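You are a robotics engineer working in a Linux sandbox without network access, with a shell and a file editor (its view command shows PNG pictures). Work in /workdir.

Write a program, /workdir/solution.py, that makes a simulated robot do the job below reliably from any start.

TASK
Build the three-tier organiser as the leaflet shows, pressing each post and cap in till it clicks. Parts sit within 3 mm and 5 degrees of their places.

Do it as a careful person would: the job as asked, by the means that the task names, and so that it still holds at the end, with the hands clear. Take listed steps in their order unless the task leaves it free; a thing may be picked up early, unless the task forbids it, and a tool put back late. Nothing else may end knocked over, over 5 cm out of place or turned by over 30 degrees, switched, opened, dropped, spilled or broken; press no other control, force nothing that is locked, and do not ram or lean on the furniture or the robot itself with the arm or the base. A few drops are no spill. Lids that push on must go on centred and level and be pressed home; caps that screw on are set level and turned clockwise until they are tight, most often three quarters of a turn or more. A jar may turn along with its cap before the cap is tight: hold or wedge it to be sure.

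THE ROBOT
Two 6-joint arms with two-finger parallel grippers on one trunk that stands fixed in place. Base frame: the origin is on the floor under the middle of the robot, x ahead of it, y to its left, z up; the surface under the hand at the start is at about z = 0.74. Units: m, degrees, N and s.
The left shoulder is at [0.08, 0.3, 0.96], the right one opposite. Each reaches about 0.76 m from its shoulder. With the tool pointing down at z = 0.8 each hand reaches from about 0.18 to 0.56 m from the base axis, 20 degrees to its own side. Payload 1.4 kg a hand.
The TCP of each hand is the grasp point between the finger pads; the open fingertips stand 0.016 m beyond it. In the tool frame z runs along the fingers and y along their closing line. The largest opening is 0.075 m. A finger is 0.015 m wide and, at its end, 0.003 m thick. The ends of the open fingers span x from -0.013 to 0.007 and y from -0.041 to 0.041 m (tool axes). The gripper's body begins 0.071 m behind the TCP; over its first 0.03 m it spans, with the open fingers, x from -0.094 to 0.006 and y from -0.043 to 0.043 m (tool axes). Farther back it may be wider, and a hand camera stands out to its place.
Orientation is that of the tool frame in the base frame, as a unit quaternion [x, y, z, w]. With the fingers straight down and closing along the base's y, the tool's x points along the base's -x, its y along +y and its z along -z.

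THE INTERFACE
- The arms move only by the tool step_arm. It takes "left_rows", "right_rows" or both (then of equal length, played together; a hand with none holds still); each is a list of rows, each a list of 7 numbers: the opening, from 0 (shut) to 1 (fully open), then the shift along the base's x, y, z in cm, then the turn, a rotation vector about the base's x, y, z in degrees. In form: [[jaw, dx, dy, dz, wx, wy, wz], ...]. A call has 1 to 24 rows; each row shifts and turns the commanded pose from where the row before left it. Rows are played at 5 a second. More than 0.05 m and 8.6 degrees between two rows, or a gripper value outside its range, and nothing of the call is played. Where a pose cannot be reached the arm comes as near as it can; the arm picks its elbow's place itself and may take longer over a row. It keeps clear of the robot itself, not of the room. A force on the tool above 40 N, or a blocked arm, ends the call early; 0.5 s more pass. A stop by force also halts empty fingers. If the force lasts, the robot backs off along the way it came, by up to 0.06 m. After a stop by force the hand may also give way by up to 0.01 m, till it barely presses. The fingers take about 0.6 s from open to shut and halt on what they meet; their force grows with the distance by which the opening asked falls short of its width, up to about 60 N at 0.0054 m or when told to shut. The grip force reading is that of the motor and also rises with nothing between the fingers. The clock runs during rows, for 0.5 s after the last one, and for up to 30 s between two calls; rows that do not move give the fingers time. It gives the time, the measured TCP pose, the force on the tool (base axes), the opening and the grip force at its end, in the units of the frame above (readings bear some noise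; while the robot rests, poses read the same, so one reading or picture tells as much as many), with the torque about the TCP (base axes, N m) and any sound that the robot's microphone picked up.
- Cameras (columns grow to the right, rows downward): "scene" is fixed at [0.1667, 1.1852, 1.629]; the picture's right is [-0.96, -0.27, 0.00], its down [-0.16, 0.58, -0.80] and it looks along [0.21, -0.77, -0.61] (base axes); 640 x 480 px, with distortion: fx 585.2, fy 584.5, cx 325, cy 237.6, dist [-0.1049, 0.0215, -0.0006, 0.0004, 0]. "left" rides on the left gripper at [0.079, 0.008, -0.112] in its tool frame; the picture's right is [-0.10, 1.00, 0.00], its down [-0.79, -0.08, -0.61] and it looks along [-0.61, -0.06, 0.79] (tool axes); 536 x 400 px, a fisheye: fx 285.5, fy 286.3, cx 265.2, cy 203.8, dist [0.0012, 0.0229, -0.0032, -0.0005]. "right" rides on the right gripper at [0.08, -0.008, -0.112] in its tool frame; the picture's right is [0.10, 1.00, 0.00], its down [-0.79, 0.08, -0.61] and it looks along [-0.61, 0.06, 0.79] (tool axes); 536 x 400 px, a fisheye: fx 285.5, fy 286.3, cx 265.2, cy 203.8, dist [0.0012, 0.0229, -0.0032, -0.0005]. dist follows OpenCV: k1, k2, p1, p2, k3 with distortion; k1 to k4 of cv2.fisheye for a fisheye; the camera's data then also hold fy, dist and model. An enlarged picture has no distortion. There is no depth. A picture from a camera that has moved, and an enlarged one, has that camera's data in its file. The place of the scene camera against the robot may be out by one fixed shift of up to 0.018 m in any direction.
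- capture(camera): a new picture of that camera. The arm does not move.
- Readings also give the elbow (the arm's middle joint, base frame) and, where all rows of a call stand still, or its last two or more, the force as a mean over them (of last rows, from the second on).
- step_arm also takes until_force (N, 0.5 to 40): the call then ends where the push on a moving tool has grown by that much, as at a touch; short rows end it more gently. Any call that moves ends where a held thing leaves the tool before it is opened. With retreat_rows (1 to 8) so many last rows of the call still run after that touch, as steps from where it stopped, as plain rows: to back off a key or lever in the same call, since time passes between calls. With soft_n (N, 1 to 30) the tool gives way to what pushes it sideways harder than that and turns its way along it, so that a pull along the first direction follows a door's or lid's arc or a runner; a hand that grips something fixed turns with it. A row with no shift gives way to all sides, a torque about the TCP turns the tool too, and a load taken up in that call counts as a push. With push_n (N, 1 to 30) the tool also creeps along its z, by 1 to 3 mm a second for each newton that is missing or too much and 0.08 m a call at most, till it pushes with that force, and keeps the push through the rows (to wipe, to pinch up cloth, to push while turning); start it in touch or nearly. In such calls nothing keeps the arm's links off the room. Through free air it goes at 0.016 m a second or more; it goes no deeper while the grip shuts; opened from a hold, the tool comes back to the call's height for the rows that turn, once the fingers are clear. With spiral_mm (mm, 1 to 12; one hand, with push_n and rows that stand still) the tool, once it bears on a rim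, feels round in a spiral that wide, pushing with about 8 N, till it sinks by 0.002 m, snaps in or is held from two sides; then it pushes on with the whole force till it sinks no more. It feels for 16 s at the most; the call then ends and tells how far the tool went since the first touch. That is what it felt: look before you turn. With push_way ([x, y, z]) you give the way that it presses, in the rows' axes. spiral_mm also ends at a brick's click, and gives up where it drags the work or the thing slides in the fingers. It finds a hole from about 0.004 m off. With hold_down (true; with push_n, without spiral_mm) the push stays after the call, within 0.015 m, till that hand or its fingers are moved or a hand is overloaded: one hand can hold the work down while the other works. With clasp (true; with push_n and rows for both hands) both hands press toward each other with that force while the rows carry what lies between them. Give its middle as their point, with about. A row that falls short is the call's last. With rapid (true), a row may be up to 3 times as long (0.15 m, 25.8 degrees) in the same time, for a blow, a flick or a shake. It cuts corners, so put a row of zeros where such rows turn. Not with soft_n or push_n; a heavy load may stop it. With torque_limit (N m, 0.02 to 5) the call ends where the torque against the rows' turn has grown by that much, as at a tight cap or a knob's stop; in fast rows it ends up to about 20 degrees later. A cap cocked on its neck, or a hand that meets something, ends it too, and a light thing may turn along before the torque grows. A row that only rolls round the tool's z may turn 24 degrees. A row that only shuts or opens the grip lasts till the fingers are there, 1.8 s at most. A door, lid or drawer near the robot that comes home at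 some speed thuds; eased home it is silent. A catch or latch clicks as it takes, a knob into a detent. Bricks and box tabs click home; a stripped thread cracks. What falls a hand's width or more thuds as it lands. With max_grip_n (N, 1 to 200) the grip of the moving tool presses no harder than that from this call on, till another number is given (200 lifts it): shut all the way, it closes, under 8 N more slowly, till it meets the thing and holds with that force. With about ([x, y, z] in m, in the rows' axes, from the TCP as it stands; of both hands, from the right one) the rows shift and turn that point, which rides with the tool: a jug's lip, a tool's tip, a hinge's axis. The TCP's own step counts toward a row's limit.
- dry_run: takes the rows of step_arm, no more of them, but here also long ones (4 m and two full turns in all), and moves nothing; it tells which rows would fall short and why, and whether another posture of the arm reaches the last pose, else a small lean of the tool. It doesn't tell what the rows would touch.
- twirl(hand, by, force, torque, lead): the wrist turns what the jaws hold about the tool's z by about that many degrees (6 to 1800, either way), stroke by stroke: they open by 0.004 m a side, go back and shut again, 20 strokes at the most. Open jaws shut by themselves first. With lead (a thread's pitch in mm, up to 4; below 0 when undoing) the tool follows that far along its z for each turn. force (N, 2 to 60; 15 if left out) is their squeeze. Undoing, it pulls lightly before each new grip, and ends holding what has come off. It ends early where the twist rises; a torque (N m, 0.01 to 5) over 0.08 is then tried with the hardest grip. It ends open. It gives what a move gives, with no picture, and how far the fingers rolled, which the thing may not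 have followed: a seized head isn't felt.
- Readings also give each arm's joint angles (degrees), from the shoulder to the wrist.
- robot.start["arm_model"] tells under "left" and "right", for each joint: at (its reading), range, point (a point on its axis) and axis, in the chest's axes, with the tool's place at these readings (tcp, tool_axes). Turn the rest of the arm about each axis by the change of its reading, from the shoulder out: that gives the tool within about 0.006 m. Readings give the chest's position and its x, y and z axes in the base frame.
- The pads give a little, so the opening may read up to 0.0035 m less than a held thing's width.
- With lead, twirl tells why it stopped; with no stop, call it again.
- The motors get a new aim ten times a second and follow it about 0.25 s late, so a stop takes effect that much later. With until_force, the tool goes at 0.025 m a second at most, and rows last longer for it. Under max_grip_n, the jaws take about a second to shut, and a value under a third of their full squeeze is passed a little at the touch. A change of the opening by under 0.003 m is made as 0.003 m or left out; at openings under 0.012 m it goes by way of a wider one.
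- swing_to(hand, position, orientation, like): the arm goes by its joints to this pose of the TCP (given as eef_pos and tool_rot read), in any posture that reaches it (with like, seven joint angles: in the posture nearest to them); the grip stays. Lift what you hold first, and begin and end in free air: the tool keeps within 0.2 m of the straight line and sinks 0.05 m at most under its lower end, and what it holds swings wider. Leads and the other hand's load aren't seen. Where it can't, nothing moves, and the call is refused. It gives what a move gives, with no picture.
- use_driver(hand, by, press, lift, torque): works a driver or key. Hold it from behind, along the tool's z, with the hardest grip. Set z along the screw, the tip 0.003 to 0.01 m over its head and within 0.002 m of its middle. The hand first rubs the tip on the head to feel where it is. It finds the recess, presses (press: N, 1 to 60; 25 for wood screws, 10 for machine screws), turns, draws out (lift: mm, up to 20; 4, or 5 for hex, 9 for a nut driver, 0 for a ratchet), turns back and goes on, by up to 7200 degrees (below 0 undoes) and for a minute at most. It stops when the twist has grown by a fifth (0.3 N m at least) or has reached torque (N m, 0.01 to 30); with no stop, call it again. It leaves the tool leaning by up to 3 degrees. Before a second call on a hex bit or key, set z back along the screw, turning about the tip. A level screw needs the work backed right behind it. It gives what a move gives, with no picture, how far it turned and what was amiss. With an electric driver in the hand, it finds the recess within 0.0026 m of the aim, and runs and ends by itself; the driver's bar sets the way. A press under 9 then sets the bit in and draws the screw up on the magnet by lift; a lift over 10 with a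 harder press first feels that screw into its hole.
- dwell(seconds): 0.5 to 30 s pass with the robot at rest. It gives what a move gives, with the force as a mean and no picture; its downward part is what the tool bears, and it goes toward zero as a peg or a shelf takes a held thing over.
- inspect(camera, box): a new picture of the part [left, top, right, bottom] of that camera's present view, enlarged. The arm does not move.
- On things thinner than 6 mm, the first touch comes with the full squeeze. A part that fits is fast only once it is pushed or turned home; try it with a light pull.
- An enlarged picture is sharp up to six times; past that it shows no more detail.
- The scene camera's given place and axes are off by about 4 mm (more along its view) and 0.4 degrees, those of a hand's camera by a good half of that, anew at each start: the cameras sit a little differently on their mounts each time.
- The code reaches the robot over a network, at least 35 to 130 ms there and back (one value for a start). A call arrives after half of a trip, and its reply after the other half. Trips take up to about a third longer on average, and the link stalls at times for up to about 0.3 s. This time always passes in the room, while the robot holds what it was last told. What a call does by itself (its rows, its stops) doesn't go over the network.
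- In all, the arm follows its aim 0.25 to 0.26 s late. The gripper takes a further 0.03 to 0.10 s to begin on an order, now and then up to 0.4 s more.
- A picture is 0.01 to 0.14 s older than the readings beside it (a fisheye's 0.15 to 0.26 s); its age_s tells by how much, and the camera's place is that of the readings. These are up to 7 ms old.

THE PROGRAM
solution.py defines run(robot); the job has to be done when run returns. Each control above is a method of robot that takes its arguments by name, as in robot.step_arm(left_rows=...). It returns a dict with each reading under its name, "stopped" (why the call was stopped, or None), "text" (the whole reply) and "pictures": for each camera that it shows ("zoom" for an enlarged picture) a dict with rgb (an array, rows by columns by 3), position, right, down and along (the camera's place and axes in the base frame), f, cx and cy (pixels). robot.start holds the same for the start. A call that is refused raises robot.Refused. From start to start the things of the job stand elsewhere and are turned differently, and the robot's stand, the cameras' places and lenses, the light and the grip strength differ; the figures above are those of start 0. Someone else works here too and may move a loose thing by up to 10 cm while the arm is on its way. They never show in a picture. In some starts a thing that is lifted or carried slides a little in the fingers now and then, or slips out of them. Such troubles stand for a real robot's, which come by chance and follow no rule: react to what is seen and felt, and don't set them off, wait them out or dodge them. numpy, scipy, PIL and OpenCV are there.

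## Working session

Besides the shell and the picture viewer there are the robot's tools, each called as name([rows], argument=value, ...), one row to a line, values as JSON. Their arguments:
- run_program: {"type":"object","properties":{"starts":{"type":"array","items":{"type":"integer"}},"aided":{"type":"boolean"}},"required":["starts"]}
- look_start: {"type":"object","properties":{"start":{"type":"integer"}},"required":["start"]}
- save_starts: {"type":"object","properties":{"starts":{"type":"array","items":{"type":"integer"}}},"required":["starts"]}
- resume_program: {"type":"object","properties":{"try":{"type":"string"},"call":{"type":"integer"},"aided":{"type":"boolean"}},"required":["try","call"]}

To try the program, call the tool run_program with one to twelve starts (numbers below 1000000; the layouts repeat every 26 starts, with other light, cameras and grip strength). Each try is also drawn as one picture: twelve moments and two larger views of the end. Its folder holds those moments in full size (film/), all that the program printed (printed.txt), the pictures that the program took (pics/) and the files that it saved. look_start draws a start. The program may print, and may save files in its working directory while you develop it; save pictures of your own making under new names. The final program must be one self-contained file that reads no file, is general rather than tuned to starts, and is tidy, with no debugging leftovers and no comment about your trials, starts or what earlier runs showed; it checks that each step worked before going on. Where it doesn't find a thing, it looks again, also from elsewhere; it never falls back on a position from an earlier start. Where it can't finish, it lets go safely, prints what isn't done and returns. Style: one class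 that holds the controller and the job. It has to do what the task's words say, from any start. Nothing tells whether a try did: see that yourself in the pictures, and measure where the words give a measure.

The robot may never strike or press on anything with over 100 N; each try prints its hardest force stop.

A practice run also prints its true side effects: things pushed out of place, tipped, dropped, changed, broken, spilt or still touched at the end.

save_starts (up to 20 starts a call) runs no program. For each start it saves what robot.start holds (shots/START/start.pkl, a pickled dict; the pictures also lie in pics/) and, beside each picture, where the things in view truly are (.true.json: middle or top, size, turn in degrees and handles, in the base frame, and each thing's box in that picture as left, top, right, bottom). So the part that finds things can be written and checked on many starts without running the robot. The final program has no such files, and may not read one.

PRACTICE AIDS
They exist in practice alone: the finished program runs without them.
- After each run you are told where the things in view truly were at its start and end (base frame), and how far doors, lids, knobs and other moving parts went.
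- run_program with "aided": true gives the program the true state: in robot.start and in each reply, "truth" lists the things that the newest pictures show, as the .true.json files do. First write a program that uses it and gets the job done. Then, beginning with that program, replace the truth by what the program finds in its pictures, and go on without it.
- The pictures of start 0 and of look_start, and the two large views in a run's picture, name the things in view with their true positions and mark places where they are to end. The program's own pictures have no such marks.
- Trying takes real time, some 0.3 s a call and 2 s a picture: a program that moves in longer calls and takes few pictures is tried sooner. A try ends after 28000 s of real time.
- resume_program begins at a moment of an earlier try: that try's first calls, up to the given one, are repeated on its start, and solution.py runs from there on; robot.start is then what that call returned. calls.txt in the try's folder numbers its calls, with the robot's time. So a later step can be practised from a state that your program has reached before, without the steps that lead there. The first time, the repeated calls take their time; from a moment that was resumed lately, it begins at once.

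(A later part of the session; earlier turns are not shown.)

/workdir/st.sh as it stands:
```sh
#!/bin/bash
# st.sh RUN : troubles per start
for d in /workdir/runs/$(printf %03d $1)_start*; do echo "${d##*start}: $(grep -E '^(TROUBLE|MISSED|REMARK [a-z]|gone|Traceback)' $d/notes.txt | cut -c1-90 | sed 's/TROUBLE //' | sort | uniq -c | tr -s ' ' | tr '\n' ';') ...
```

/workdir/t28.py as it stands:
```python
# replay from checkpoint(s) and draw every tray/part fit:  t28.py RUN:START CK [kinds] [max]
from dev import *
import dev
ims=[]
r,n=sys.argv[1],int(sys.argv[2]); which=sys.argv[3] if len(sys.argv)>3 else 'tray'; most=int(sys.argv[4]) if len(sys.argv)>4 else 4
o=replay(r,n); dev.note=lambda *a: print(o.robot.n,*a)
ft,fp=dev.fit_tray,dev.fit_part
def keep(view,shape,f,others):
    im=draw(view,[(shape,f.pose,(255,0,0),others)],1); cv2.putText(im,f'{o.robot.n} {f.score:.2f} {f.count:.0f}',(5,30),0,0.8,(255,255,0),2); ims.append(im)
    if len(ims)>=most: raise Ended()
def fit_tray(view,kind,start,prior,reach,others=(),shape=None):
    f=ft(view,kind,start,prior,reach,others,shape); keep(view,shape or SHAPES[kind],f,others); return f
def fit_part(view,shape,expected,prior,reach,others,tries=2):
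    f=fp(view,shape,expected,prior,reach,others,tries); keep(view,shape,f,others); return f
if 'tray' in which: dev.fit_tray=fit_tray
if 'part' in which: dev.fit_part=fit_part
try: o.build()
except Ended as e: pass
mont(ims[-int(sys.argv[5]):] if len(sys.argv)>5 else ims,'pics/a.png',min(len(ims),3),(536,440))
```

run_program(starts=[53,66,54,72,73,74,75,76,77,57,63,69])

```text
start 53: the program ran to its end; ended at 1018 s after 642 calls; force stops 0; side effects: none; picture: runs/030_start53/film.png
truly, at the start (base frame, m): small cream tray middle [0.527, 0.002, 0.759], turned 177.0 degrees; small green tray middle [0.533, 0.299, 0.755], turned 68.0 degrees; small blue tray middle [0.551, -0.377, 0.755], turned -89.0 degrees; long post middle [0.282, 0.243, 0.8], turned -87.0 degrees; long post middle [0.284, 0.195, 0.8], turned -87.0 degrees; long post middle [0.286, 0.147, 0.8], turned -87.0 degrees; long post middle [0.288, 0.099, 0.8], turned -87.0 degrees; short post middle [0.606, -0.217, 0.75], turned 78.0 degrees; short post middle [0.406, -0.496, 0.75], turned 143.0 degrees; short post middle [0.271, -0.264, 0.75], turned 64.0 degrees; short post middle [0.353, -0.148, 0.75], turned -144.0 degrees; post cap middle [0.391, 0.1, 0.753], turned -104.0 degrees; post cap middle [0.347, 0.319, 0.753], turned -162.0 degrees; post cap middle [0.392, -0.4, 0.753], turned 167.0 degrees; post cap middle [0.503, -0.22, 0.753], turned -2.0 degrees; post holder middle [0.33, -0.37, 0.75], turned -90.0 degrees
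truly, at the end (base frame, m): small cream tray middle [0.367, -0.018, 0.759], turned -134.0 degrees; small green tray middle [0.367, -0.017, 0.873], turned 46.0 degrees; small blue tray middle [0.368, -0.017, 0.958], turned 45.0 degrees; long post middle [0.389, 0.084, 0.817], turned 84.0 degrees; long post middle [0.266, -0.042, 0.817], turned -103.0 degrees; long post middle [0.344, -0.119, 0.817], turned -78.0 degrees; long post middle [0.468, 0.007, 0.817], turned -104.0 degrees; short post middle [0.345, -0.119, 0.915], turned -72.0 degrees; short post middle [0.266, -0.042, 0.915], turned -95.0 degrees; short post middle [0.468, 0.007, 0.915], turned -57.0 degrees; short post middle [0.39, 0.084, 0.915], turned -149.0 degrees; post cap middle [0.39, 0.084, 0.975], turned -111.0 degrees; post cap middle [0.469, 0.007, 0.975], turned 107.0 degrees; post cap middle [0.345, -0.118, 0.975], turned -147.0 degrees; post cap middle [0.267, -0.041, 0.975], turned 44.0 degrees; post holder middle [0.33, -0.37, 0.75], turned -90.0 degrees
The organiser is built; all posts and caps clicked.
real 1260 1719 troubles 0 missed 0

start 66: the program ran to its end; ended at 1129 s after 759 calls; force stops 0; side effects: none; picture: runs/030_start66/film.png
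truly, at the start (base frame, m): small cream tray middle [0.651, 0.117, 0.759], turned 7.0 degrees; small green tray middle [0.663, 0.468, 0.755], turned 90.0 degrees; small blue tray middle [0.677, -0.214, 0.755], turned -79.0 degrees; long post middle [0.465, 0.384, 0.8], turned -96.0 degrees; long post middle [0.46, 0.336, 0.8], turned -96.0 degrees; long post middle [0.455, 0.289, 0.8], turned -96.0 degrees; long post middle [0.451, 0.241, 0.8], turned -96.0 degrees; short post middle [0.504, -0.035, 0.75], turned -91.0 degrees; short post middle [0.674, -0.019, 0.75], turned -119.0 degrees; short post middle [0.529, -0.316, 0.75], turned -116.0 degrees; short post middle [0.424, -0.028, 0.75], turned 152.0 degrees; post cap middle [0.361, 0.377, 0.753], turned -77.0 degrees; post cap middle [0.481, 0.152, 0.753], turned -80.0 degrees; post cap middle [0.36, -0.139, 0.753], turned -125.0 degrees; post cap middle [0.497, 0.072, 0.753], turned -115.0 degrees; post holder middle [0.43, -0.22, 0.75], turned -90.0 degrees
truly, at the end (base frame, m): small cream tray middle [0.419, 0.029, 0.759], turned -86.0 degrees; small green tray middle [0.419, 0.029, 0.873], turned 93.0 degrees; small blue tray middle [0.419, 0.029, 0.958], turned -87.0 degrees; long post middle [0.468, 0.12, 0.817], turned -119.0 degrees; long post middle [0.369, -0.062, 0.817], turned -137.0 degrees; long post middle [0.479, -0.056, 0.817], turned -111.0 degrees; long post middle [0.359, 0.113, 0.817], turned 61.0 degrees; short post middle [0.359, 0.114, 0.915], turned 21.0 degrees; short post middle [0.469, 0.12, 0.915], turned -68.0 degrees; short post middle [0.479, -0.056, 0.915], turned -133.0 degrees; short post middle [0.369, -0.062, 0.915], turned -176.0 degrees; post cap middle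 [0.469, 0.12, 0.975], turned -110.0 degrees; post cap middle [0.369, -0.063, 0.975], turned -123.0 degrees; post cap middle [0.479, -0.056, 0.975], turned -149.0 degrees; post cap middle [0.359, 0.113, 0.975], turned -76.0 degrees; post holder middle [0.462, 0.36, 0.75], turned -96.0 degrees
The organiser is built; all posts and caps clicked.
real 1398 1869 troubles 0 missed 2

start 54: the program ran to its end; ended at 1210 s after 756 calls; force stops 0; side effects: none; picture: runs/030_start54/film.png
truly, at the start (base frame, m): small cream tray middle [0.536, 0.083, 0.759], turned 8.0 degrees; small green tray middle [0.581, 0.305, 0.755], turned -172.0 degrees; small blue tray middle [0.565, -0.24, 0.755], turned -85.0 degrees; long post middle [0.414, 0.368, 0.8], turned -92.0 degrees; long post middle [0.413, 0.32, 0.8], turned -92.0 degrees; long post middle [0.411, 0.272, 0.8], turned -92.0 degrees; long post middle [0.409, 0.224, 0.8], turned -92.0 degrees; short post middle [0.38, -0.044, 0.75], turned -66.0 degrees; short post middle [0.475, -0.439, 0.75], turned 8.0 degrees; short post middle [0.355, -0.35, 0.75], turned -66.0 degrees; short post middle [0.689, 0.021, 0.75], turned -121.0 degrees; post cap middle [0.342, 0.388, 0.753], turned 15.0 degrees; post cap middle [0.56, 0.435, 0.753], turned 134.0 degrees; post cap middle [0.652, -0.063, 0.753], turned -169.0 degrees; post cap middle [0.35, -0.14, 0.753], turned -31.0 degrees; post holder middle [0.43, -0.27, 0.75], turned -90.0 degrees
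truly, at the end (base frame, m): small cream tray middle [0.411, 0.019, 0.759], turned -90.0 degrees; small green tray middle [0.41, 0.018, 0.873], turned 90.0 degrees; small blue tray middle [0.41, 0.018, 0.958], turned -90.0 degrees; long post middle [0.356, -0.07, 0.817], turned -166.0 degrees; long post middle [0.465, 0.107, 0.817], turned -131.0 degrees; long post middle [0.466, -0.069, 0.817], turned -119.0 degrees; long post middle [0.355, 0.106, 0.817], turned -119.0 degrees; short post middle [0.355, 0.106, 0.915], turned -90.0 degrees; short post middle [0.355, -0.07, 0.915], turned 144.0 degrees; short post middle [0.465, -0.07, 0.915], turned 134.0 degrees; short post middle [0.465, 0.106, 0.915], turned 30.0 degrees; post cap middle [0.355, 0.106, 0.975], turned -30.0 degrees; post cap middle [0.465, 0.106, 0.975], turned 88.0 degrees; post cap middle [0.465, -0.07, 0.975], turned -168.0 degrees; post cap middle [0.355, -0.07, 0.975], turned -58.0 degrees; post holder middle [0.412, 0.341, 0.75], turned -92.0 degrees
The organiser is built; all posts and caps clicked.
real 1431 2012 troubles 7 missed 1

start 72: the program ran to its end; ended at 1095 s after 743 calls; force stops 0; side effects: none; picture: runs/030_start72/film.png
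truly, at the start (base frame, m): small cream tray middle [0.654, 0.056, 0.759], turned 19.0 degrees; small green tray middle [0.631, 0.337, 0.755], turned -16.0 degrees; small blue tray middle [0.743, -0.253, 0.755], turned 2.0 degrees; long post middle [0.464, 0.281, 0.8], turned -90.0 degrees; long post middle [0.464, 0.233, 0.8], turned -90.0 degrees; long post middle [0.464, 0.185, 0.8], turned -90.0 degrees; long post middle [0.463, 0.137, 0.8], turned -90.0 degrees; short post middle [0.391, -0.248, 0.749], turned -109.0 degrees; short post middle [0.626, -0.108, 0.75], turned -65.0 degrees; short post middle [0.432, -0.325, 0.75], turned 93.0 degrees; short post middle [0.388, -0.406, 0.75], turned -135.0 degrees; post cap middle [0.484, 0.475, 0.753], turned 39.0 degrees; post cap middle [0.396, 0.283, 0.753], turned -178.0 degrees; post cap middle [0.402, -0.31, 0.753], turned 107.0 degrees; post cap middle [0.562, -0.492, 0.753], turned -57.0 degrees; post holder middle [0.48, -0.27, 0.75], turned -90.0 degrees
truly, at the end (base frame, m): small cream tray middle [0.44, 0.01, 0.759], turned -97.0 degrees; small green tray middle [0.44, 0.01, 0.873], turned -97.0 degrees; small blue tray middle [0.44, 0.01, 0.958], turned -98.0 degrees; long post middle [0.374, -0.07, 0.817], turned -155.0 degrees; long post middle [0.397, 0.104, 0.817], turned -89.0 degrees; long post middle [0.506, 0.09, 0.817], turned -98.0 degrees; long post middle [0.483, -0.084, 0.817], turned -115.0 degrees; short post middle [0.374, -0.07, 0.915], turned 122.0 degrees; short post middle [0.483, -0.084, 0.915], turned -73.0 degrees; short post middle [0.506, 0.091, 0.915], turned -65.0 degrees; short post middle [0.397, 0.105, 0.915], turned -108.0 degrees; post cap middle [0.397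, 0.105, 0.975], turned -7.0 degrees; post cap middle [0.506, 0.09, 0.975], turned 166.0 degrees; post cap middle [0.374, -0.069, 0.975], turned 143.0 degrees; post cap middle [0.483, -0.084, 0.975], turned -11.0 degrees; post holder middle [0.48, -0.27, 0.75], turned -90.0 degrees
The organiser is built; all posts and caps clicked.
real 1454 1968 troubles 1 missed 6

start 73: the program ran to its end; ended at 567 s after 373 calls; force stops 0; side effects: none; picture: runs/030_start73/film.png
truly, at the start (base frame, m): small cream tray middle [0.699, 0.043, 0.759], turned 54.0 degrees; small green tray middle [0.692, 0.301, 0.755], turned -126.0 degrees; small blue tray middle [0.694, -0.294, 0.755], turned -103.0 degrees; long post middle [0.451, 0.24, 0.8], turned -101.0 degrees; long post middle [0.442, 0.193, 0.8], turned -101.0 degrees; long post middle [0.433, 0.146, 0.8], turned -101.0 degrees; long post middle [0.423, 0.099, 0.8], turned -101.0 degrees; short post middle [0.502, 0.041, 0.75], turned -8.0 degrees; short post middle [0.506, -0.119, 0.75], turned 179.0 degrees; short post middle [0.539, -0.055, 0.75], turned -125.0 degrees; short post middle [0.499, -0.523, 0.75], turned -123.0 degrees; post cap middle [0.54, 0.33, 0.753], turned -8.0 degrees; post cap middle [0.463, 0.448, 0.753], turned 0.0 degrees; post cap middle [0.414, -0.499, 0.753], turned -124.0 degrees; post cap middle [0.391, -0.443, 0.753], turned -134.0 degrees; post holder middle [0.446, 0.216, 0.75], turned -101.0 degrees
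truly, at the end (base frame, m): small cream tray middle [0.464, -0.036, 0.759], turned 85.0 degrees; small green tray middle [0.692, 0.301, 0.755], turned -126.0 degrees; small blue tray middle [0.694, -0.294, 0.755], turned -103.0 degrees; long post middle [0.451, 0.243, 0.8], turned -101.0 degrees; long post middle [0.505, 0.002, 0.771], turned -177.0 degrees; long post middle [0.526, 0.047, 0.817], turned -116.0 degrees; long post middle [0.511, -0.128, 0.817], turned -134.0 degrees; short post middle [0.545, 0.411, 0.75], turned 92.0 degrees; short post middle [0.57, -0.341, 0.75], turned -10.0 degrees; short post middle [0.614, 0.182, 0.75], turned 55.0 degrees; short post middle [0.499, -0.523, 0.75], turned -123.0 degrees; post cap middle [0.54, 0.33, 0.753], turned -8.0 degrees; post cap middle [0.463, 0.448, 0.753], turned 0.0 degrees; post cap middle [0.414, -0.499, 0.753], turned -124.0 degrees; post cap middle [0.391, -0.443, 0.753], turned -134.0 degrees; post holder middle [0.48, -0.32, 0.75], turned -90.0 degrees
Stopped, since there is no room to put the long post down. Not fitted: 2 x long post, 1 x green tray, 4 x short post, 1 x blue tray, 4 x cap.
real 703 1106 troubles 19 missed 7

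start 74: the program ran to its end; ended at 941 s after 636 calls; force stops 0; side effects: none; picture: runs/030_start74/film.png
truly, at the start (base frame, m): small cream tray middle [0.486, -0.151, 0.759], turned 13.0 degrees; small green tray middle [0.576, 0.194, 0.755], turned -111.0 degrees; small blue tray middle [0.582, -0.492, 0.755], turned -54.0 degrees; long post middle [0.407, 0.19, 0.8], turned -83.0 degrees; long post middle [0.413, 0.142, 0.8], turned -83.0 degrees; long post middle [0.418, 0.095, 0.8], turned -83.0 degrees; long post middle [0.424, 0.047, 0.8], turned -83.0 degrees; short post middle [0.477, -0.296, 0.75], turned -123.0 degrees; short post middle [0.33, -0.482, 0.75], turned -74.0 degrees; short post middle [0.37, -0.627, 0.75], turned -20.0 degrees; short post middle [0.303, -0.404, 0.75], turned 22.0 degrees; post cap middle [0.46, 0.341, 0.753], turned -89.0 degrees; post cap middle [0.537, 0.019, 0.753], turned -81.0 degrees; post cap middle [0.65, -0.285, 0.753], turned 72.0 degrees; post cap middle [0.312, -0.533, 0.753], turned -160.0 degrees; post holder middle [0.38, -0.42, 0.75], turned -90.0 degrees
truly, at the end (base frame, m): small cream tray middle [0.414, -0.093, 0.759], turned 89.0 degrees; small green tray middle [0.413, -0.093, 0.873], turned -91.0 degrees; small blue tray middle [0.413, -0.093, 0.958], turned -92.0 degrees; long post middle [0.357, -0.18, 0.817], turned -92.0 degrees; long post middle [0.361, -0.004, 0.817], turned -68.0 degrees; long post middle [0.467, -0.182, 0.817], turned -112.0 degrees; long post middle [0.471, -0.006, 0.817], turned -93.0 degrees; short post middle [0.471, -0.006, 0.915], turned -128.0 degrees; short post middle [0.466, -0.182, 0.915], turned -94.0 degrees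; short post middle [0.356, -0.179, 0.915], turned 124.0 degrees; short post middle [0.361, -0.003, 0.915], turned 152.0 degrees; post cap middle [0.361, -0.003, 0.975], turned -147.0 degrees; post cap middle [0.471, -0.007, 0.975], turned -65.0 degrees; post cap middle [0.356, -0.179, 0.975], turned 90.0 degrees; post cap middle [0.466, -0.183, 0.975], turned -108.0 degrees; post holder middle [0.38, -0.42, 0.75], turned -90.0 degrees
The organiser is built; all posts and caps clicked.
real 1200 1645 troubles 0 missed 0

start 75: the program ran to its end; ended at 877 s after 567 calls; force stops 0; side effects: none; picture: runs/030_start75/film.png
truly, at the start (base frame, m): small cream tray middle [0.371, 0.044, 0.759], turned 9.0 degrees; small green tray middle [0.535, 0.28, 0.755], turned -141.0 degrees; small blue tray middle [0.59, -0.279, 0.755], turned 88.0 degrees; long post middle [0.33, 0.354, 0.8], turned -90.0 degrees; long post middle [0.33, 0.306, 0.8], turned -90.0 degrees; long post middle [0.33, 0.258, 0.8], turned -90.0 degrees; long post middle [0.33, 0.21, 0.8], turned -90.0 degrees; short post middle [0.407, -0.467, 0.75], turned -23.0 degrees; short post middle [0.26, -0.221, 0.75], turned 83.0 degrees; short post middle [0.52, -0.056, 0.75], turned 87.0 degrees; short post middle [0.487, -0.168, 0.75], turned -90.0 degrees; post cap middle [0.264, 0.207, 0.753], turned -179.0 degrees; post cap middle [0.444, 0.453, 0.753], turned -22.0 degrees; post cap middle [0.559, -0.143, 0.753], turned 37.0 degrees; post cap middle [0.413, -0.137, 0.753], turned -16.0 degrees; post holder middle [0.33, -0.27, 0.75], turned -90.0 degrees
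truly, at the end (base frame, m): small cream tray middle [0.342, 0.015, 0.759], turned -76.0 degrees; small green tray middle [0.342, 0.014, 0.873], turned 104.0 degrees; small blue tray middle [0.341, 0.014, 0.958], turned 103.0 degrees; long post middle [0.268, 0.087, 0.817], turned -138.0 degrees; long post middle [0.375, 0.113, 0.817], turned -113.0 degrees; long post middle [0.309, -0.084, 0.817], turned -112.0 degrees; long post middle [0.416, -0.058, 0.817], turned -84.0 degrees; short post middle [0.309, -0.084, 0.915], turned -59.0 degrees; short post middle [0.268, 0.087, 0.915], turned -29.0 degrees; short post middle [0.416, -0.058, 0.915], turned -66.0 degrees; short post middle [0.375, 0.113, 0.915], turned -67.0 degrees; post cap middle [0.267, 0.087, 0.975], turned 176.0 degrees; post cap middle [0.374, 0.113, 0.975], turned -80.0 degrees; post cap middle [0.415, -0.059, 0.975], turned 51.0 degrees; post cap middle [0.308, -0.084, 0.975], turned -1.0 degrees; post holder middle [0.33, 0.33, 0.75], turned -90.0 degrees
The organiser is built; all posts and caps clicked.
real 1138 1508 troubles 0 missed 0

start 76: the program ran to its end; ended at 1060 s after 709 calls; force stops 0; side effects: none; picture: runs/030_start76/film.png
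truly, at the start (base frame, m): small cream tray middle [0.523, -0.008, 0.759], turned -25.0 degrees; small green tray middle [0.641, 0.264, 0.755], turned 142.0 degrees; small blue tray middle [0.783, -0.251, 0.755], turned -9.0 degrees; long post middle [0.454, 0.355, 0.8], turned -94.0 degrees; long post middle [0.45, 0.307, 0.8], turned -94.0 degrees; long post middle [0.447, 0.259, 0.8], turned -94.0 degrees; long post middle [0.443, 0.211, 0.8], turned -94.0 degrees; short post middle [0.366, -0.262, 0.75], turned -101.0 degrees; short post middle [0.522, -0.216, 0.75], turned -109.0 degrees; short post middle [0.39, -0.549, 0.75], turned -105.0 degrees; short post middle [0.523, -0.504, 0.75], turned 168.0 degrees; post cap middle [0.367, 0.082, 0.753], turned -54.0 degrees; post cap middle [0.663, 0.44, 0.753], turned 147.0 degrees; post cap middle [0.387, -0.179, 0.753], turned 144.0 degrees; post cap middle [0.574, -0.302, 0.753], turned 30.0 degrees; post holder middle [0.43, -0.32, 0.75], turned -90.0 degrees
truly, at the end (base frame, m): small cream tray middle [0.42, -0.005, 0.759], turned 91.0 degrees; small green tray middle [0.42, -0.005, 0.873], turned 91.0 degrees; small blue tray middle [0.421, -0.006, 0.958], turned 91.0 degrees; long post middle [0.367, -0.095, 0.817], turned -157.0 degrees; long post middle [0.473, 0.084, 0.817], turned -138.0 degrees; long post middle [0.477, -0.092, 0.817], turned -148.0 degrees; long post middle [0.363, 0.081, 0.817], turned -110.0 degrees; short post middle [0.477, -0.092, 0.915], turned -91.0 degrees; short post middle [0.363, 0.082, 0.915], turned -107.0 degrees; short post middle [0.367, -0.094, 0.915], turned 140.0 degrees; short post middle [0.473, 0.084, 0.915], turned -103.0 degrees; post cap middle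 [0.477, -0.092, 0.975], turned -79.0 degrees; post cap middle [0.474, 0.084, 0.975], turned 104.0 degrees; post cap middle [0.364, 0.081, 0.975], turned -170.0 degrees; post cap middle [0.367, -0.095, 0.975], turned 68.0 degrees; post holder middle [0.43, -0.32, 0.75], turned -90.0 degrees
The organiser is built; all posts and caps clicked.
real 1359 1828 troubles 1 missed 1

start 77: the program ran to its end; ended at 1515 s after 870 calls; force stops 0; side effects: none; picture: runs/030_start77/film.png
truly, at the start (base frame, m): small cream tray middle [0.601, -0.097, 0.759], turned 86.0 degrees; small green tray middle [0.593, 0.157, 0.755], turned 178.0 degrees; small blue tray middle [0.608, -0.499, 0.755], turned -73.0 degrees; long post middle [0.413, 0.261, 0.8], turned -81.0 degrees; long post middle [0.421, 0.213, 0.8], turned -81.0 degrees; long post middle [0.428, 0.166, 0.8], turned -81.0 degrees; long post middle [0.436, 0.119, 0.8], turned -81.0 degrees; short post middle [0.434, -0.096, 0.75], turned 18.0 degrees; short post middle [0.357, -0.009, 0.75], turned 102.0 degrees; short post middle [0.415, -0.548, 0.75], turned 60.0 degrees; short post middle [0.33, -0.221, 0.75], turned 122.0 degrees; post cap middle [0.33, 0.33, 0.753], turned 149.0 degrees; post cap middle [0.482, 0.029, 0.753], turned -178.0 degrees; post cap middle [0.527, -0.164, 0.753], turned 143.0 degrees; post cap middle [0.477, -0.222, 0.753], turned -27.0 degrees; post holder middle [0.393, -0.347, 0.75], turned -91.0 degrees
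truly, at the end (base frame, m): small cream tray middle [0.389, -0.027, 0.759], turned 91.0 degrees; small green tray middle [0.389, -0.027, 0.873], turned 91.0 degrees; small blue tray middle [0.389, -0.027, 0.958], turned 91.0 degrees; long post middle [0.333, 0.06, 0.817], turned 74.0 degrees; long post middle [0.336, -0.116, 0.817], turned -107.0 degrees; long post middle [0.446, -0.114, 0.817], turned -98.0 degrees; long post middle [0.443, 0.062, 0.817], turned -96.0 degrees; short post middle [0.337, -0.116, 0.915], turned -107.0 degrees; short post middle [0.447, -0.113, 0.915], turned -125.0 degrees; short post middle [0.332, 0.06, 0.915], turned -52.0 degrees; short post middle [0.442, 0.063, 0.915], turned -26.0 degrees; post cap middle [0.332, 0.06, 0.975], turned 96.0 degrees; post cap middle [0.336, -0.116, 0.975], turned -90.0 degrees; post cap middle [0.442, 0.063, 0.975], turned -43.0 degrees; post cap middle [0.446, -0.113, 0.975], turned -163.0 degrees; post holder middle [0.393, -0.347, 0.75], turned -91.0 degrees
The organiser is built; all posts and caps clicked.
real 1720 2374 troubles 1 missed 0

start 57: the program ran to its end; ended at 1018 s after 665 calls; force stops 0; side effects: none; picture: runs/030_start57/film.png
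truly, at the start (base frame, m): small cream tray middle [0.478, 0.035, 0.759], turned -51.0 degrees; small green tray middle [0.611, 0.283, 0.755], turned -109.0 degrees; small blue tray middle [0.733, -0.195, 0.755], turned 101.0 degrees; long post middle [0.387, 0.355, 0.8], turned -97.0 degrees; long post middle [0.38, 0.307, 0.8], turned -97.0 degrees; long post middle [0.374, 0.26, 0.8], turned -97.0 degrees; long post middle [0.368, 0.212, 0.8], turned -97.0 degrees; short post middle [0.323, -0.039, 0.75], turned -111.0 degrees; short post middle [0.427, -0.371, 0.75], turned -22.0 degrees; short post middle [0.582, -0.197, 0.75], turned -68.0 degrees; short post middle [0.324, -0.464, 0.75], turned 164.0 degrees; post cap middle [0.432, 0.527, 0.753], turned 30.0 degrees; post cap middle [0.463, 0.414, 0.753], turned -83.0 degrees; post cap middle [0.475, -0.149, 0.753], turned -14.0 degrees; post cap middle [0.38, -0.127, 0.753], turned -49.0 degrees; post holder middle [0.38, -0.32, 0.75], turned -90.0 degrees
truly, at the end (base frame, m): small cream tray middle [0.389, 0.03, 0.759], turned -90.0 degrees; small green tray middle [0.389, 0.03, 0.873], turned 90.0 degrees; small blue tray middle [0.389, 0.03, 0.958], turned 90.0 degrees; long post middle [0.334, -0.058, 0.817], turned -151.0 degrees; long post middle [0.444, -0.057, 0.817], turned -115.0 degrees; long post middle [0.443, 0.119, 0.817], turned -107.0 degrees; long post middle [0.333, 0.118, 0.817], turned -116.0 degrees; short post middle [0.334, 0.118, 0.915], turned 180.0 degrees; short post middle [0.444, -0.058, 0.915], turned -66.0 degrees; short post middle [0.334, -0.058, 0.915], turned -68.0 degrees; short post middle [0.444, 0.118, 0.915], turned -60.0 degrees; post cap middle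 [0.444, 0.118, 0.975], turned -94.0 degrees; post cap middle [0.334, 0.118, 0.975], turned -129.0 degrees; post cap middle [0.334, -0.058, 0.975], turned 5.0 degrees; post cap middle [0.444, -0.058, 0.975], turned -39.0 degrees; post holder middle [0.38, -0.32, 0.75], turned -90.0 degrees
The organiser is built; all posts and caps clicked.
real 1268 1774 troubles 0 missed 0

start 63: the program ran to its end; ended at 1173 s after 735 calls; force stops 0; side effects: none; picture: runs/030_start63/film.png
truly, at the start (base frame, m): small cream tray middle [0.569, -0.094, 0.759], turned -120.0 degrees; small green tray middle [0.517, 0.22, 0.755], turned 120.0 degrees; small blue tray middle [0.529, -0.32, 0.755], turned -177.0 degrees; long post middle [0.321, 0.221, 0.8], turned -94.0 degrees; long post middle [0.318, 0.173, 0.8], turned -94.0 degrees; long post middle [0.315, 0.125, 0.8], turned -94.0 degrees; long post middle [0.312, 0.078, 0.8], turned -94.0 degrees; short post middle [0.294, -0.125, 0.75], turned -39.0 degrees; short post middle [0.365, -0.037, 0.75], turned -11.0 degrees; short post middle [0.327, 0.01, 0.75], turned 12.0 degrees; short post middle [0.437, -0.58, 0.75], turned -166.0 degrees; post cap middle [0.246, 0.274, 0.753], turned -88.0 degrees; post cap middle [0.312, 0.453, 0.753], turned 50.0 degrees; post cap middle [0.457, -0.493, 0.753], turned -108.0 degrees; post cap middle [0.316, -0.556, 0.753], turned 21.0 degrees; post holder middle [0.32, 0.197, 0.75], turned -94.0 degrees
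truly, at the end (base frame, m): small cream tray middle [0.375, -0.033, 0.759], turned -134.0 degrees; small green tray middle [0.376, -0.033, 0.873], turned 47.0 degrees; small blue tray middle [0.376, -0.033, 0.958], turned -133.0 degrees; long post middle [0.396, 0.069, 0.817], turned 77.0 degrees; long post middle [0.275, -0.059, 0.817], turned -110.0 degrees; long post middle [0.355, -0.134, 0.817], turned -93.0 degrees; long post middle [0.476, -0.007, 0.817], turned -111.0 degrees; short post middle [0.396, 0.069, 0.915], turned 120.0 degrees; short post middle [0.476, -0.007, 0.915], turned -125.0 degrees; short post middle [0.355, -0.135, 0.915], turned -115.0 degrees; short post middle [0.275, -0.059, 0.915], turned 104.0 degrees; post cap middle [0.477, -0.006, 0.975], turned -123.0 degrees; post cap middle [0.397, 0.069, 0.975], turned -21.0 degrees; post cap middle [0.356, -0.134, 0.975], turned -50.0 degrees; post cap middle [0.276, -0.059, 0.975], turned 113.0 degrees; post holder middle [0.33, -0.37, 0.75], turned -90.0 degrees
The organiser is built; all posts and caps clicked.
real 1418 1945 troubles 0 missed 0

start 69: the program ran to its end; ended at 956 s after 612 calls; force stops 0; side effects: none; picture: runs/030_start69/film.png
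truly, at the start (base frame, m): small cream tray middle [0.566, -0.047, 0.759], turned -164.0 degrees; small green tray middle [0.559, 0.285, 0.755], turned 157.0 degrees; small blue tray middle [0.597, -0.357, 0.755], turned -78.0 degrees; long post middle [0.38, 0.254, 0.8], turned -90.0 degrees; long post middle [0.38, 0.206, 0.8], turned -90.0 degrees; long post middle [0.38, 0.158, 0.8], turned -90.0 degrees; long post middle [0.38, 0.11, 0.8], turned -90.0 degrees; short post middle [0.374, -0.055, 0.75], turned 58.0 degrees; short post middle [0.294, -0.252, 0.75], turned 123.0 degrees; short post middle [0.313, -0.385, 0.75], turned -76.0 degrees; short post middle [0.329, -0.58, 0.75], turned -52.0 degrees; post cap middle [0.309, 0.299, 0.753], turned -164.0 degrees; post cap middle [0.515, 0.128, 0.753], turned -102.0 degrees; post cap middle [0.451, -0.224, 0.753], turned -31.0 degrees; post cap middle [0.296, -0.492, 0.753], turned -133.0 degrees; post holder middle [0.38, 0.23, 0.75], turned -90.0 degrees
truly, at the end (base frame, m): small cream tray middle [0.409, -0.054, 0.759], turned -132.0 degrees; small green tray middle [0.41, -0.054, 0.873], turned 48.0 degrees; small blue tray middle [0.41, -0.054, 0.958], turned 48.0 degrees; long post middle [0.427, 0.049, 0.817], turned -97.0 degrees; long post middle [0.31, -0.083, 0.817], turned -115.0 degrees; long post middle [0.392, -0.156, 0.817], turned 41.0 degrees; long post middle [0.509, -0.025, 0.817], turned -113.0 degrees; short post middle [0.393, -0.156, 0.915], turned -33.0 degrees; short post middle [0.51, -0.025, 0.915], turned -122.0 degrees; short post middle [0.428, 0.049, 0.915], turned 156.0 degrees; short post middle [0.31, -0.083, 0.915], turned -56.0 degrees; post cap middle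 [0.51, -0.025, 0.975], turned 163.0 degrees; post cap middle [0.428, 0.048, 0.975], turned -108.0 degrees; post cap middle [0.311, -0.083, 0.975], turned -1.0 degrees; post cap middle [0.393, -0.156, 0.975], turned -67.0 degrees; post holder middle [0.38, -0.37, 0.75], turned -90.0 degrees
The organiser is built; all posts and caps clicked.
real 1198 1581 troubles 0 missed 1
```

```bash
cd /workdir && cp -r src old/src_030; ./st.sh 30; sed -n '/^site/,$p' runs/030_start73/notes.txt | cut -c1-190 | grep -v "^\[ck\|no room" | sed -n 1,150p
```

```text
53:  searches 0 moves 18
54:  1 MISSED; 1 the fingers did not shut on the short post; 2 the short post is not where it was; 4 there is no way to take a short post; searches 6 moves 20
57:  searches 0 moves 18
63:  searches 6 moves 19
66:  2 MISSED; searches 0 moves 21
69:  1 MISSED; searches 0 moves 16
72:  6 MISSED; 1 REMARK recalibrating right; 1 the blue tray is not where it was; searches 1 moves 18
73:  7 MISSED; 1 the long post does not go into its seat; 18 there is no room to put the long post down; searches 0 moves 7
74:  1 gone cap [0.56 0.02 0.75]; 1 gone long [0.43 0.19 0.8 ]; 1 gone long [0.44 0.1 0.8 ]; searches 0 moves 16
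75:  searches 0 moves 15
76:  1 MISSED; 1 there is no way to take a blue tray; searches 1 moves 20
77:  1 the cap is not where it was; searches 1 moves 27
site [ 0.45 -0.04] 90.0 3
move shift short left cost 2.1 beta 60 pick [ 34.  47.  92.  12. 101.  25.] place [-14.  43. 100.   6.  85.  -8.]
relocate short lying 0.75 0 0.75 118 [-0.2   1.01 -1.57]
relocate short lying 0.74 0 0.74 116 [ 0.33 -0.08 -0.2 ]
settled [-1.47  1.05 -1.24]
width 0.0181 50.7
load short 0.66 65 [-0.16  0.02  0.35] [ 0.01 -1.18  0.04]
load short 0.72 71 [-0.03 -0.03  0.1 ] [-0.01 -0.02 -0.05]
relocate short lying 0.73 0 0.73 116 [-0.53  7.46  0.47]
move shift short left cost 4.6 beta 54 pick [ 29.  71.  45.  47.  53. -95.] place [  9.  53.  82.  10.  75. -20.]
relocate short lying 0.7 0 0.7 111 [ 4.3  -2.43 -0.09]
relocate short lying 0.71 0 0.71 110 [ 1.45 -0.55  0.18]
settled [ 0.08  0.14 -0.76]
width 0.0176 51.4
load short 0.64 65 [-0.28 -0.01  0.94] [ 0.09 -0.13  0.11]
load short 0.6 63 [ 0.42  0.1  -0.94] [-0.48 -1.82 -0.58]
relocate short lying 0.75 0 0.75 115 [2.29 3.14 0.23]
move shift short right cost 5.6 beta -105 pick [22. 50. 84. 29. 94. 26.] place [ -5.  66.  51.  64. 104. 106.]
relocate short lying 0.81 0 0.81 140 [ 1.03  0.11 -0.93]
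relocate short lying 0.82 0 0.82 141 [ 0.27 -0.04 -0.39]
settled [0.81 0.27 0.94]
width 0.0181 51.1
load short 0.81 87 [ 0.67  0.07 -0.54] [ 0.01 -0.41  0.17]
load short 0.67 72 [-0.05  0.03  0.06] [-0.02 -0.07 -0.03]
relocate short lying 0.78 0 0.78 134 [ 2.32 -1.18  0.19]
move shift cream right cost 2.6 beta -41 pick [ 32.  62.  63.  13. 103.  22.] place [ 20.  23. 140. -24.  72. -15.]
sight cream 0.71 422 [1.34 0.65 0.64]
sight cream 0.69 392 [ 0.12 -0.14 -0.93]
settled [1.36 1.1  2.41]
width 0.021 50.8
load cream 0.66 204 [-2.22  0.03 -0.03] [-0.02 -0.13 -0.1 ]
load cream 0.63 195 [-0.   -0.04  0.02] [-0.05  0.03 -0.  ]
sight cream 0.76 472 [1.57 0.57 0.83]
move BUILD long right cost 1.0 beta -52 pick [ 48.  42. 108. -24.  89.   6.] place [ 20.  31. 125. -31.  90.   5.]
relocate long upright 0.79 0 0.79 132 [-2.93 -2.21  2.12]
relocate long upright 0.72 0 0.72 121 [-0.37  0.18  0.06]
settled [-0.31 -0.2   0.7 ]
width 0.0181 51.4
load long 0.59 62 [ 0.03 -0.    0.64] [-0.16  0.02  0.2 ]
load long 0.64 60 [-0.01  0.08  0.14] [ 0.04 -0.6  -0.08]
sight cream 0.81 357 [ 0.34 -0.79  0.09]
load long 0.63 60 [-0.04  0.02  0.07] [ 0.    0.11 -0.01]
sight cream 0.8 370 [-0.22  0.11 -0.47]
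entry [-1.07 -0.58 14.44]
height [12.43] [10.68  3.79]
MISSED
load long 0.63 60 [-0.01 -0.01 -0.  ] [0.   0.07 0.  ]
sight cream 0.81 354 [ 0.86 -0.11  0.52]
load long 0.62 64 [-0.03 -0.02  0.06] [-0.04 -0.04  0.05]
sight cream 0.8 365 [-0.28  0.22 -0.67]
entry [-0.33 -0.22 14.67]
height [0.2] [1.04 0.09]
9.0 p [ 501.3 -135.8  801.8] F [1.3 0.1 9.5]
13.0 p [ 500.1 -136.5  799.8] F [ 1.5 -0.1 12.5]
17.0 p [ 497.4 -137.6  795.7] F [ 1.6  0.6 16. ] heard: snap
move BUILD long right cost 1.0 beta -52 pick [ 51.  48.  97. -20.  91.   8.] place [ 37.  44. 100. -19.  88.   4.]
relocate long upright 0.79 0 0.79 133 [-0.39 -1.66 -0.03]
relocate long upright 0.74 0 0.74 127 [0.38 0.08 0.88]
settled [-0.29 -0.37  0.4 ]
width 0.0181 50.6
load long 0.58 59 [ 1.39  0.07 -0.07] [-0.12  0.59  0.08]
load long 0.55 59 [-0.1  -0.38  0.33] [-0.47 -0.37  0.72]
sight cream 0.82 93 [ 1.26 -0.57  0.8 ]
load long 0.61 60 [0.05 0.42 0.02] [ 0.44 -0.37 -0.69]
sight cream 0.79 130 [ 0.04 -0.58 -0.58]
entry [-0.22  0.09 15.25]
height [-0.44] [-0.39 -0.01]
9.0 p [501.4  38.7 801.3] F [ 0.9  0.3 10.5]
13.0 p [500.2  37.7 798.7] F [ 0.9  0.9 13.4]
17.0 p [497.9  35.9 794.5] F [ 2.9  3.2 17.2] heard: snap
move BUILD long right cost 1.0 beta -52 pick [ 51.  56.  80. -10.  85.   2.] place [ 41.  32. 124. -30.  77.  -4.]
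relocate long upright 0.77 0 0.77 128 [-3.26 -0.27 -0.19]
relocate long upright 0.76 0 0.76 127 [ 0.04  0.33 -0.29]
settled [0.53 0.81 1.25]
width 0.0178 51.0
load long 0.53 46 [-1.87  0.23  1.57] [-0.12  1.54  0.1 ]
load long 0.59 53 [ 2.6  -0.26 -4.99] [ 0.1  -3.72 -0.1 ]
sight cream 0.74 336 [-0.58  0.56 -0.04]
load long 0.58 52 [-0.03 -0.    0.1 ] [-0.   -0.13  0.  ]
sight cream 0.73 361 [-0.06  0.04 -0.05]
entry [ 0.7   0.3  15.24]
height [13.04] [7.08 7.07]
MISSED
load long 0.64 53 [ 0.03 -0.01 -0.07] [-0.04  0.02  0.05]
sight cream 0.73 338 [0.13 0.28 0.42]
load long 0.59 52 [-0.11  0.03  0.21] [ 0.04  0.22 -0.05]
sight cream 0.73 362 [-0.35  0.13 -0.94]
entry [-0.48  0.01 15.63]
height [13.08] [4.43 5.39]
MISSED
load long 0.63 57 [ 0.06  0.01 -0.11] [-0.    0.05  0.  ]
sight cream 0.75 344 [0.78 2.92 0.74]
load long 0.62 55 [-0.09 -0.02  0.17] [-0.    0.06  0.  ]
sight cream 0.75 362 [ 0.21 -0.46 -0.29]
entry [ 2.46  0.58 15.37]
height [13.08] [7.53 6.35]
MISSED
load long 0.63 56 [ 0.11  0.01 -0.19] [ 0.01 -0.15 -0.01]
sight cream 0.76 343 [0.02 0.02 0.53]
load long 0.61 55 [-0.05 -0.02  0.05] [-0.02 -0.06  0.03]
sight cream 0.75 364 [-0.4   0.45 -0.85]
entry [-1.62 -0.05 16.29]
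height [13.19] [4.66 6.3 ]
MISSED
load long 0.64 53 [ 0.07 -0.02 -0.15] [-0.02  0.05  0.02]
sight cream 0.77 346 [0.06 3.42 0.67]
load long 0.62 53 [-0.08  0.03  0.12] [ 0.04 -0.15 -0.04]
sight cream 0.74 363 [-0.18 -0.57 -0.38]
entry [-0.66  1.57 15.41]
height [13.26] [6.26 9.06]
MISSED
load long 0.65 55 [ 0.05 -0.   -0.06] [-0.02  0.06  0.03]
sight cream 0.76 343 [0.41 0.81 0.6 ]
load long 0.61 54 [-0.05 -0.    0.05] [ 0.02  0.37 -0.02]
sight cream 0.74 362 [-0.63  0.15 -0.7 ]
entry [-0.09 -2.31 14.86]
height [13.41] [8.06 7.36]
MISSED
TROUBLE the long post does not go into its seat
REMARK 365 stopped in row 6 (right hand): the force on the tool changed by as much as was asked; the commanded pose now lies on the row's line, as far along as the tool got
```

```bash
cd /workdir && grep "^\[ck" runs/030_start73/notes.txt | head -9; python3 t28.py 30:73 $(grep "^\[ck" runs/030_start73/notes.txt | sed -n 7p | awk '{print $2}') parttray 14 9 | cut -c1-150
```

```text
[ck 83 t=132] long
[ck 107 t=180] long
[ck 133 t=223] long
[ck 160 t=276] long
[ck 189 t=317] long
[ck 237 t=392] long
[ck 269 t=432] long
[ck 364 t=536] long
[ck 364 t=536] long
269 move BUILD long right cost 1.0 beta -52 pick [ 51.  56.  80. -10.  85.   2.] place [ 41.  32. 124. -30.  77.  -4.]
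273 relocate long upright 0.77 0 0.77 128 [-3.26 -0.27 -0.19]
275 relocate long upright 0.76 0 0.76 127 [ 0.04  0.33 -0.29]
279 settled [0.53 0.81 1.25]
280 width 0.0178 51.0
282 load long 0.53 46 [-1.87  0.23  1.57] [-0.12  1.54  0.1 ]
```

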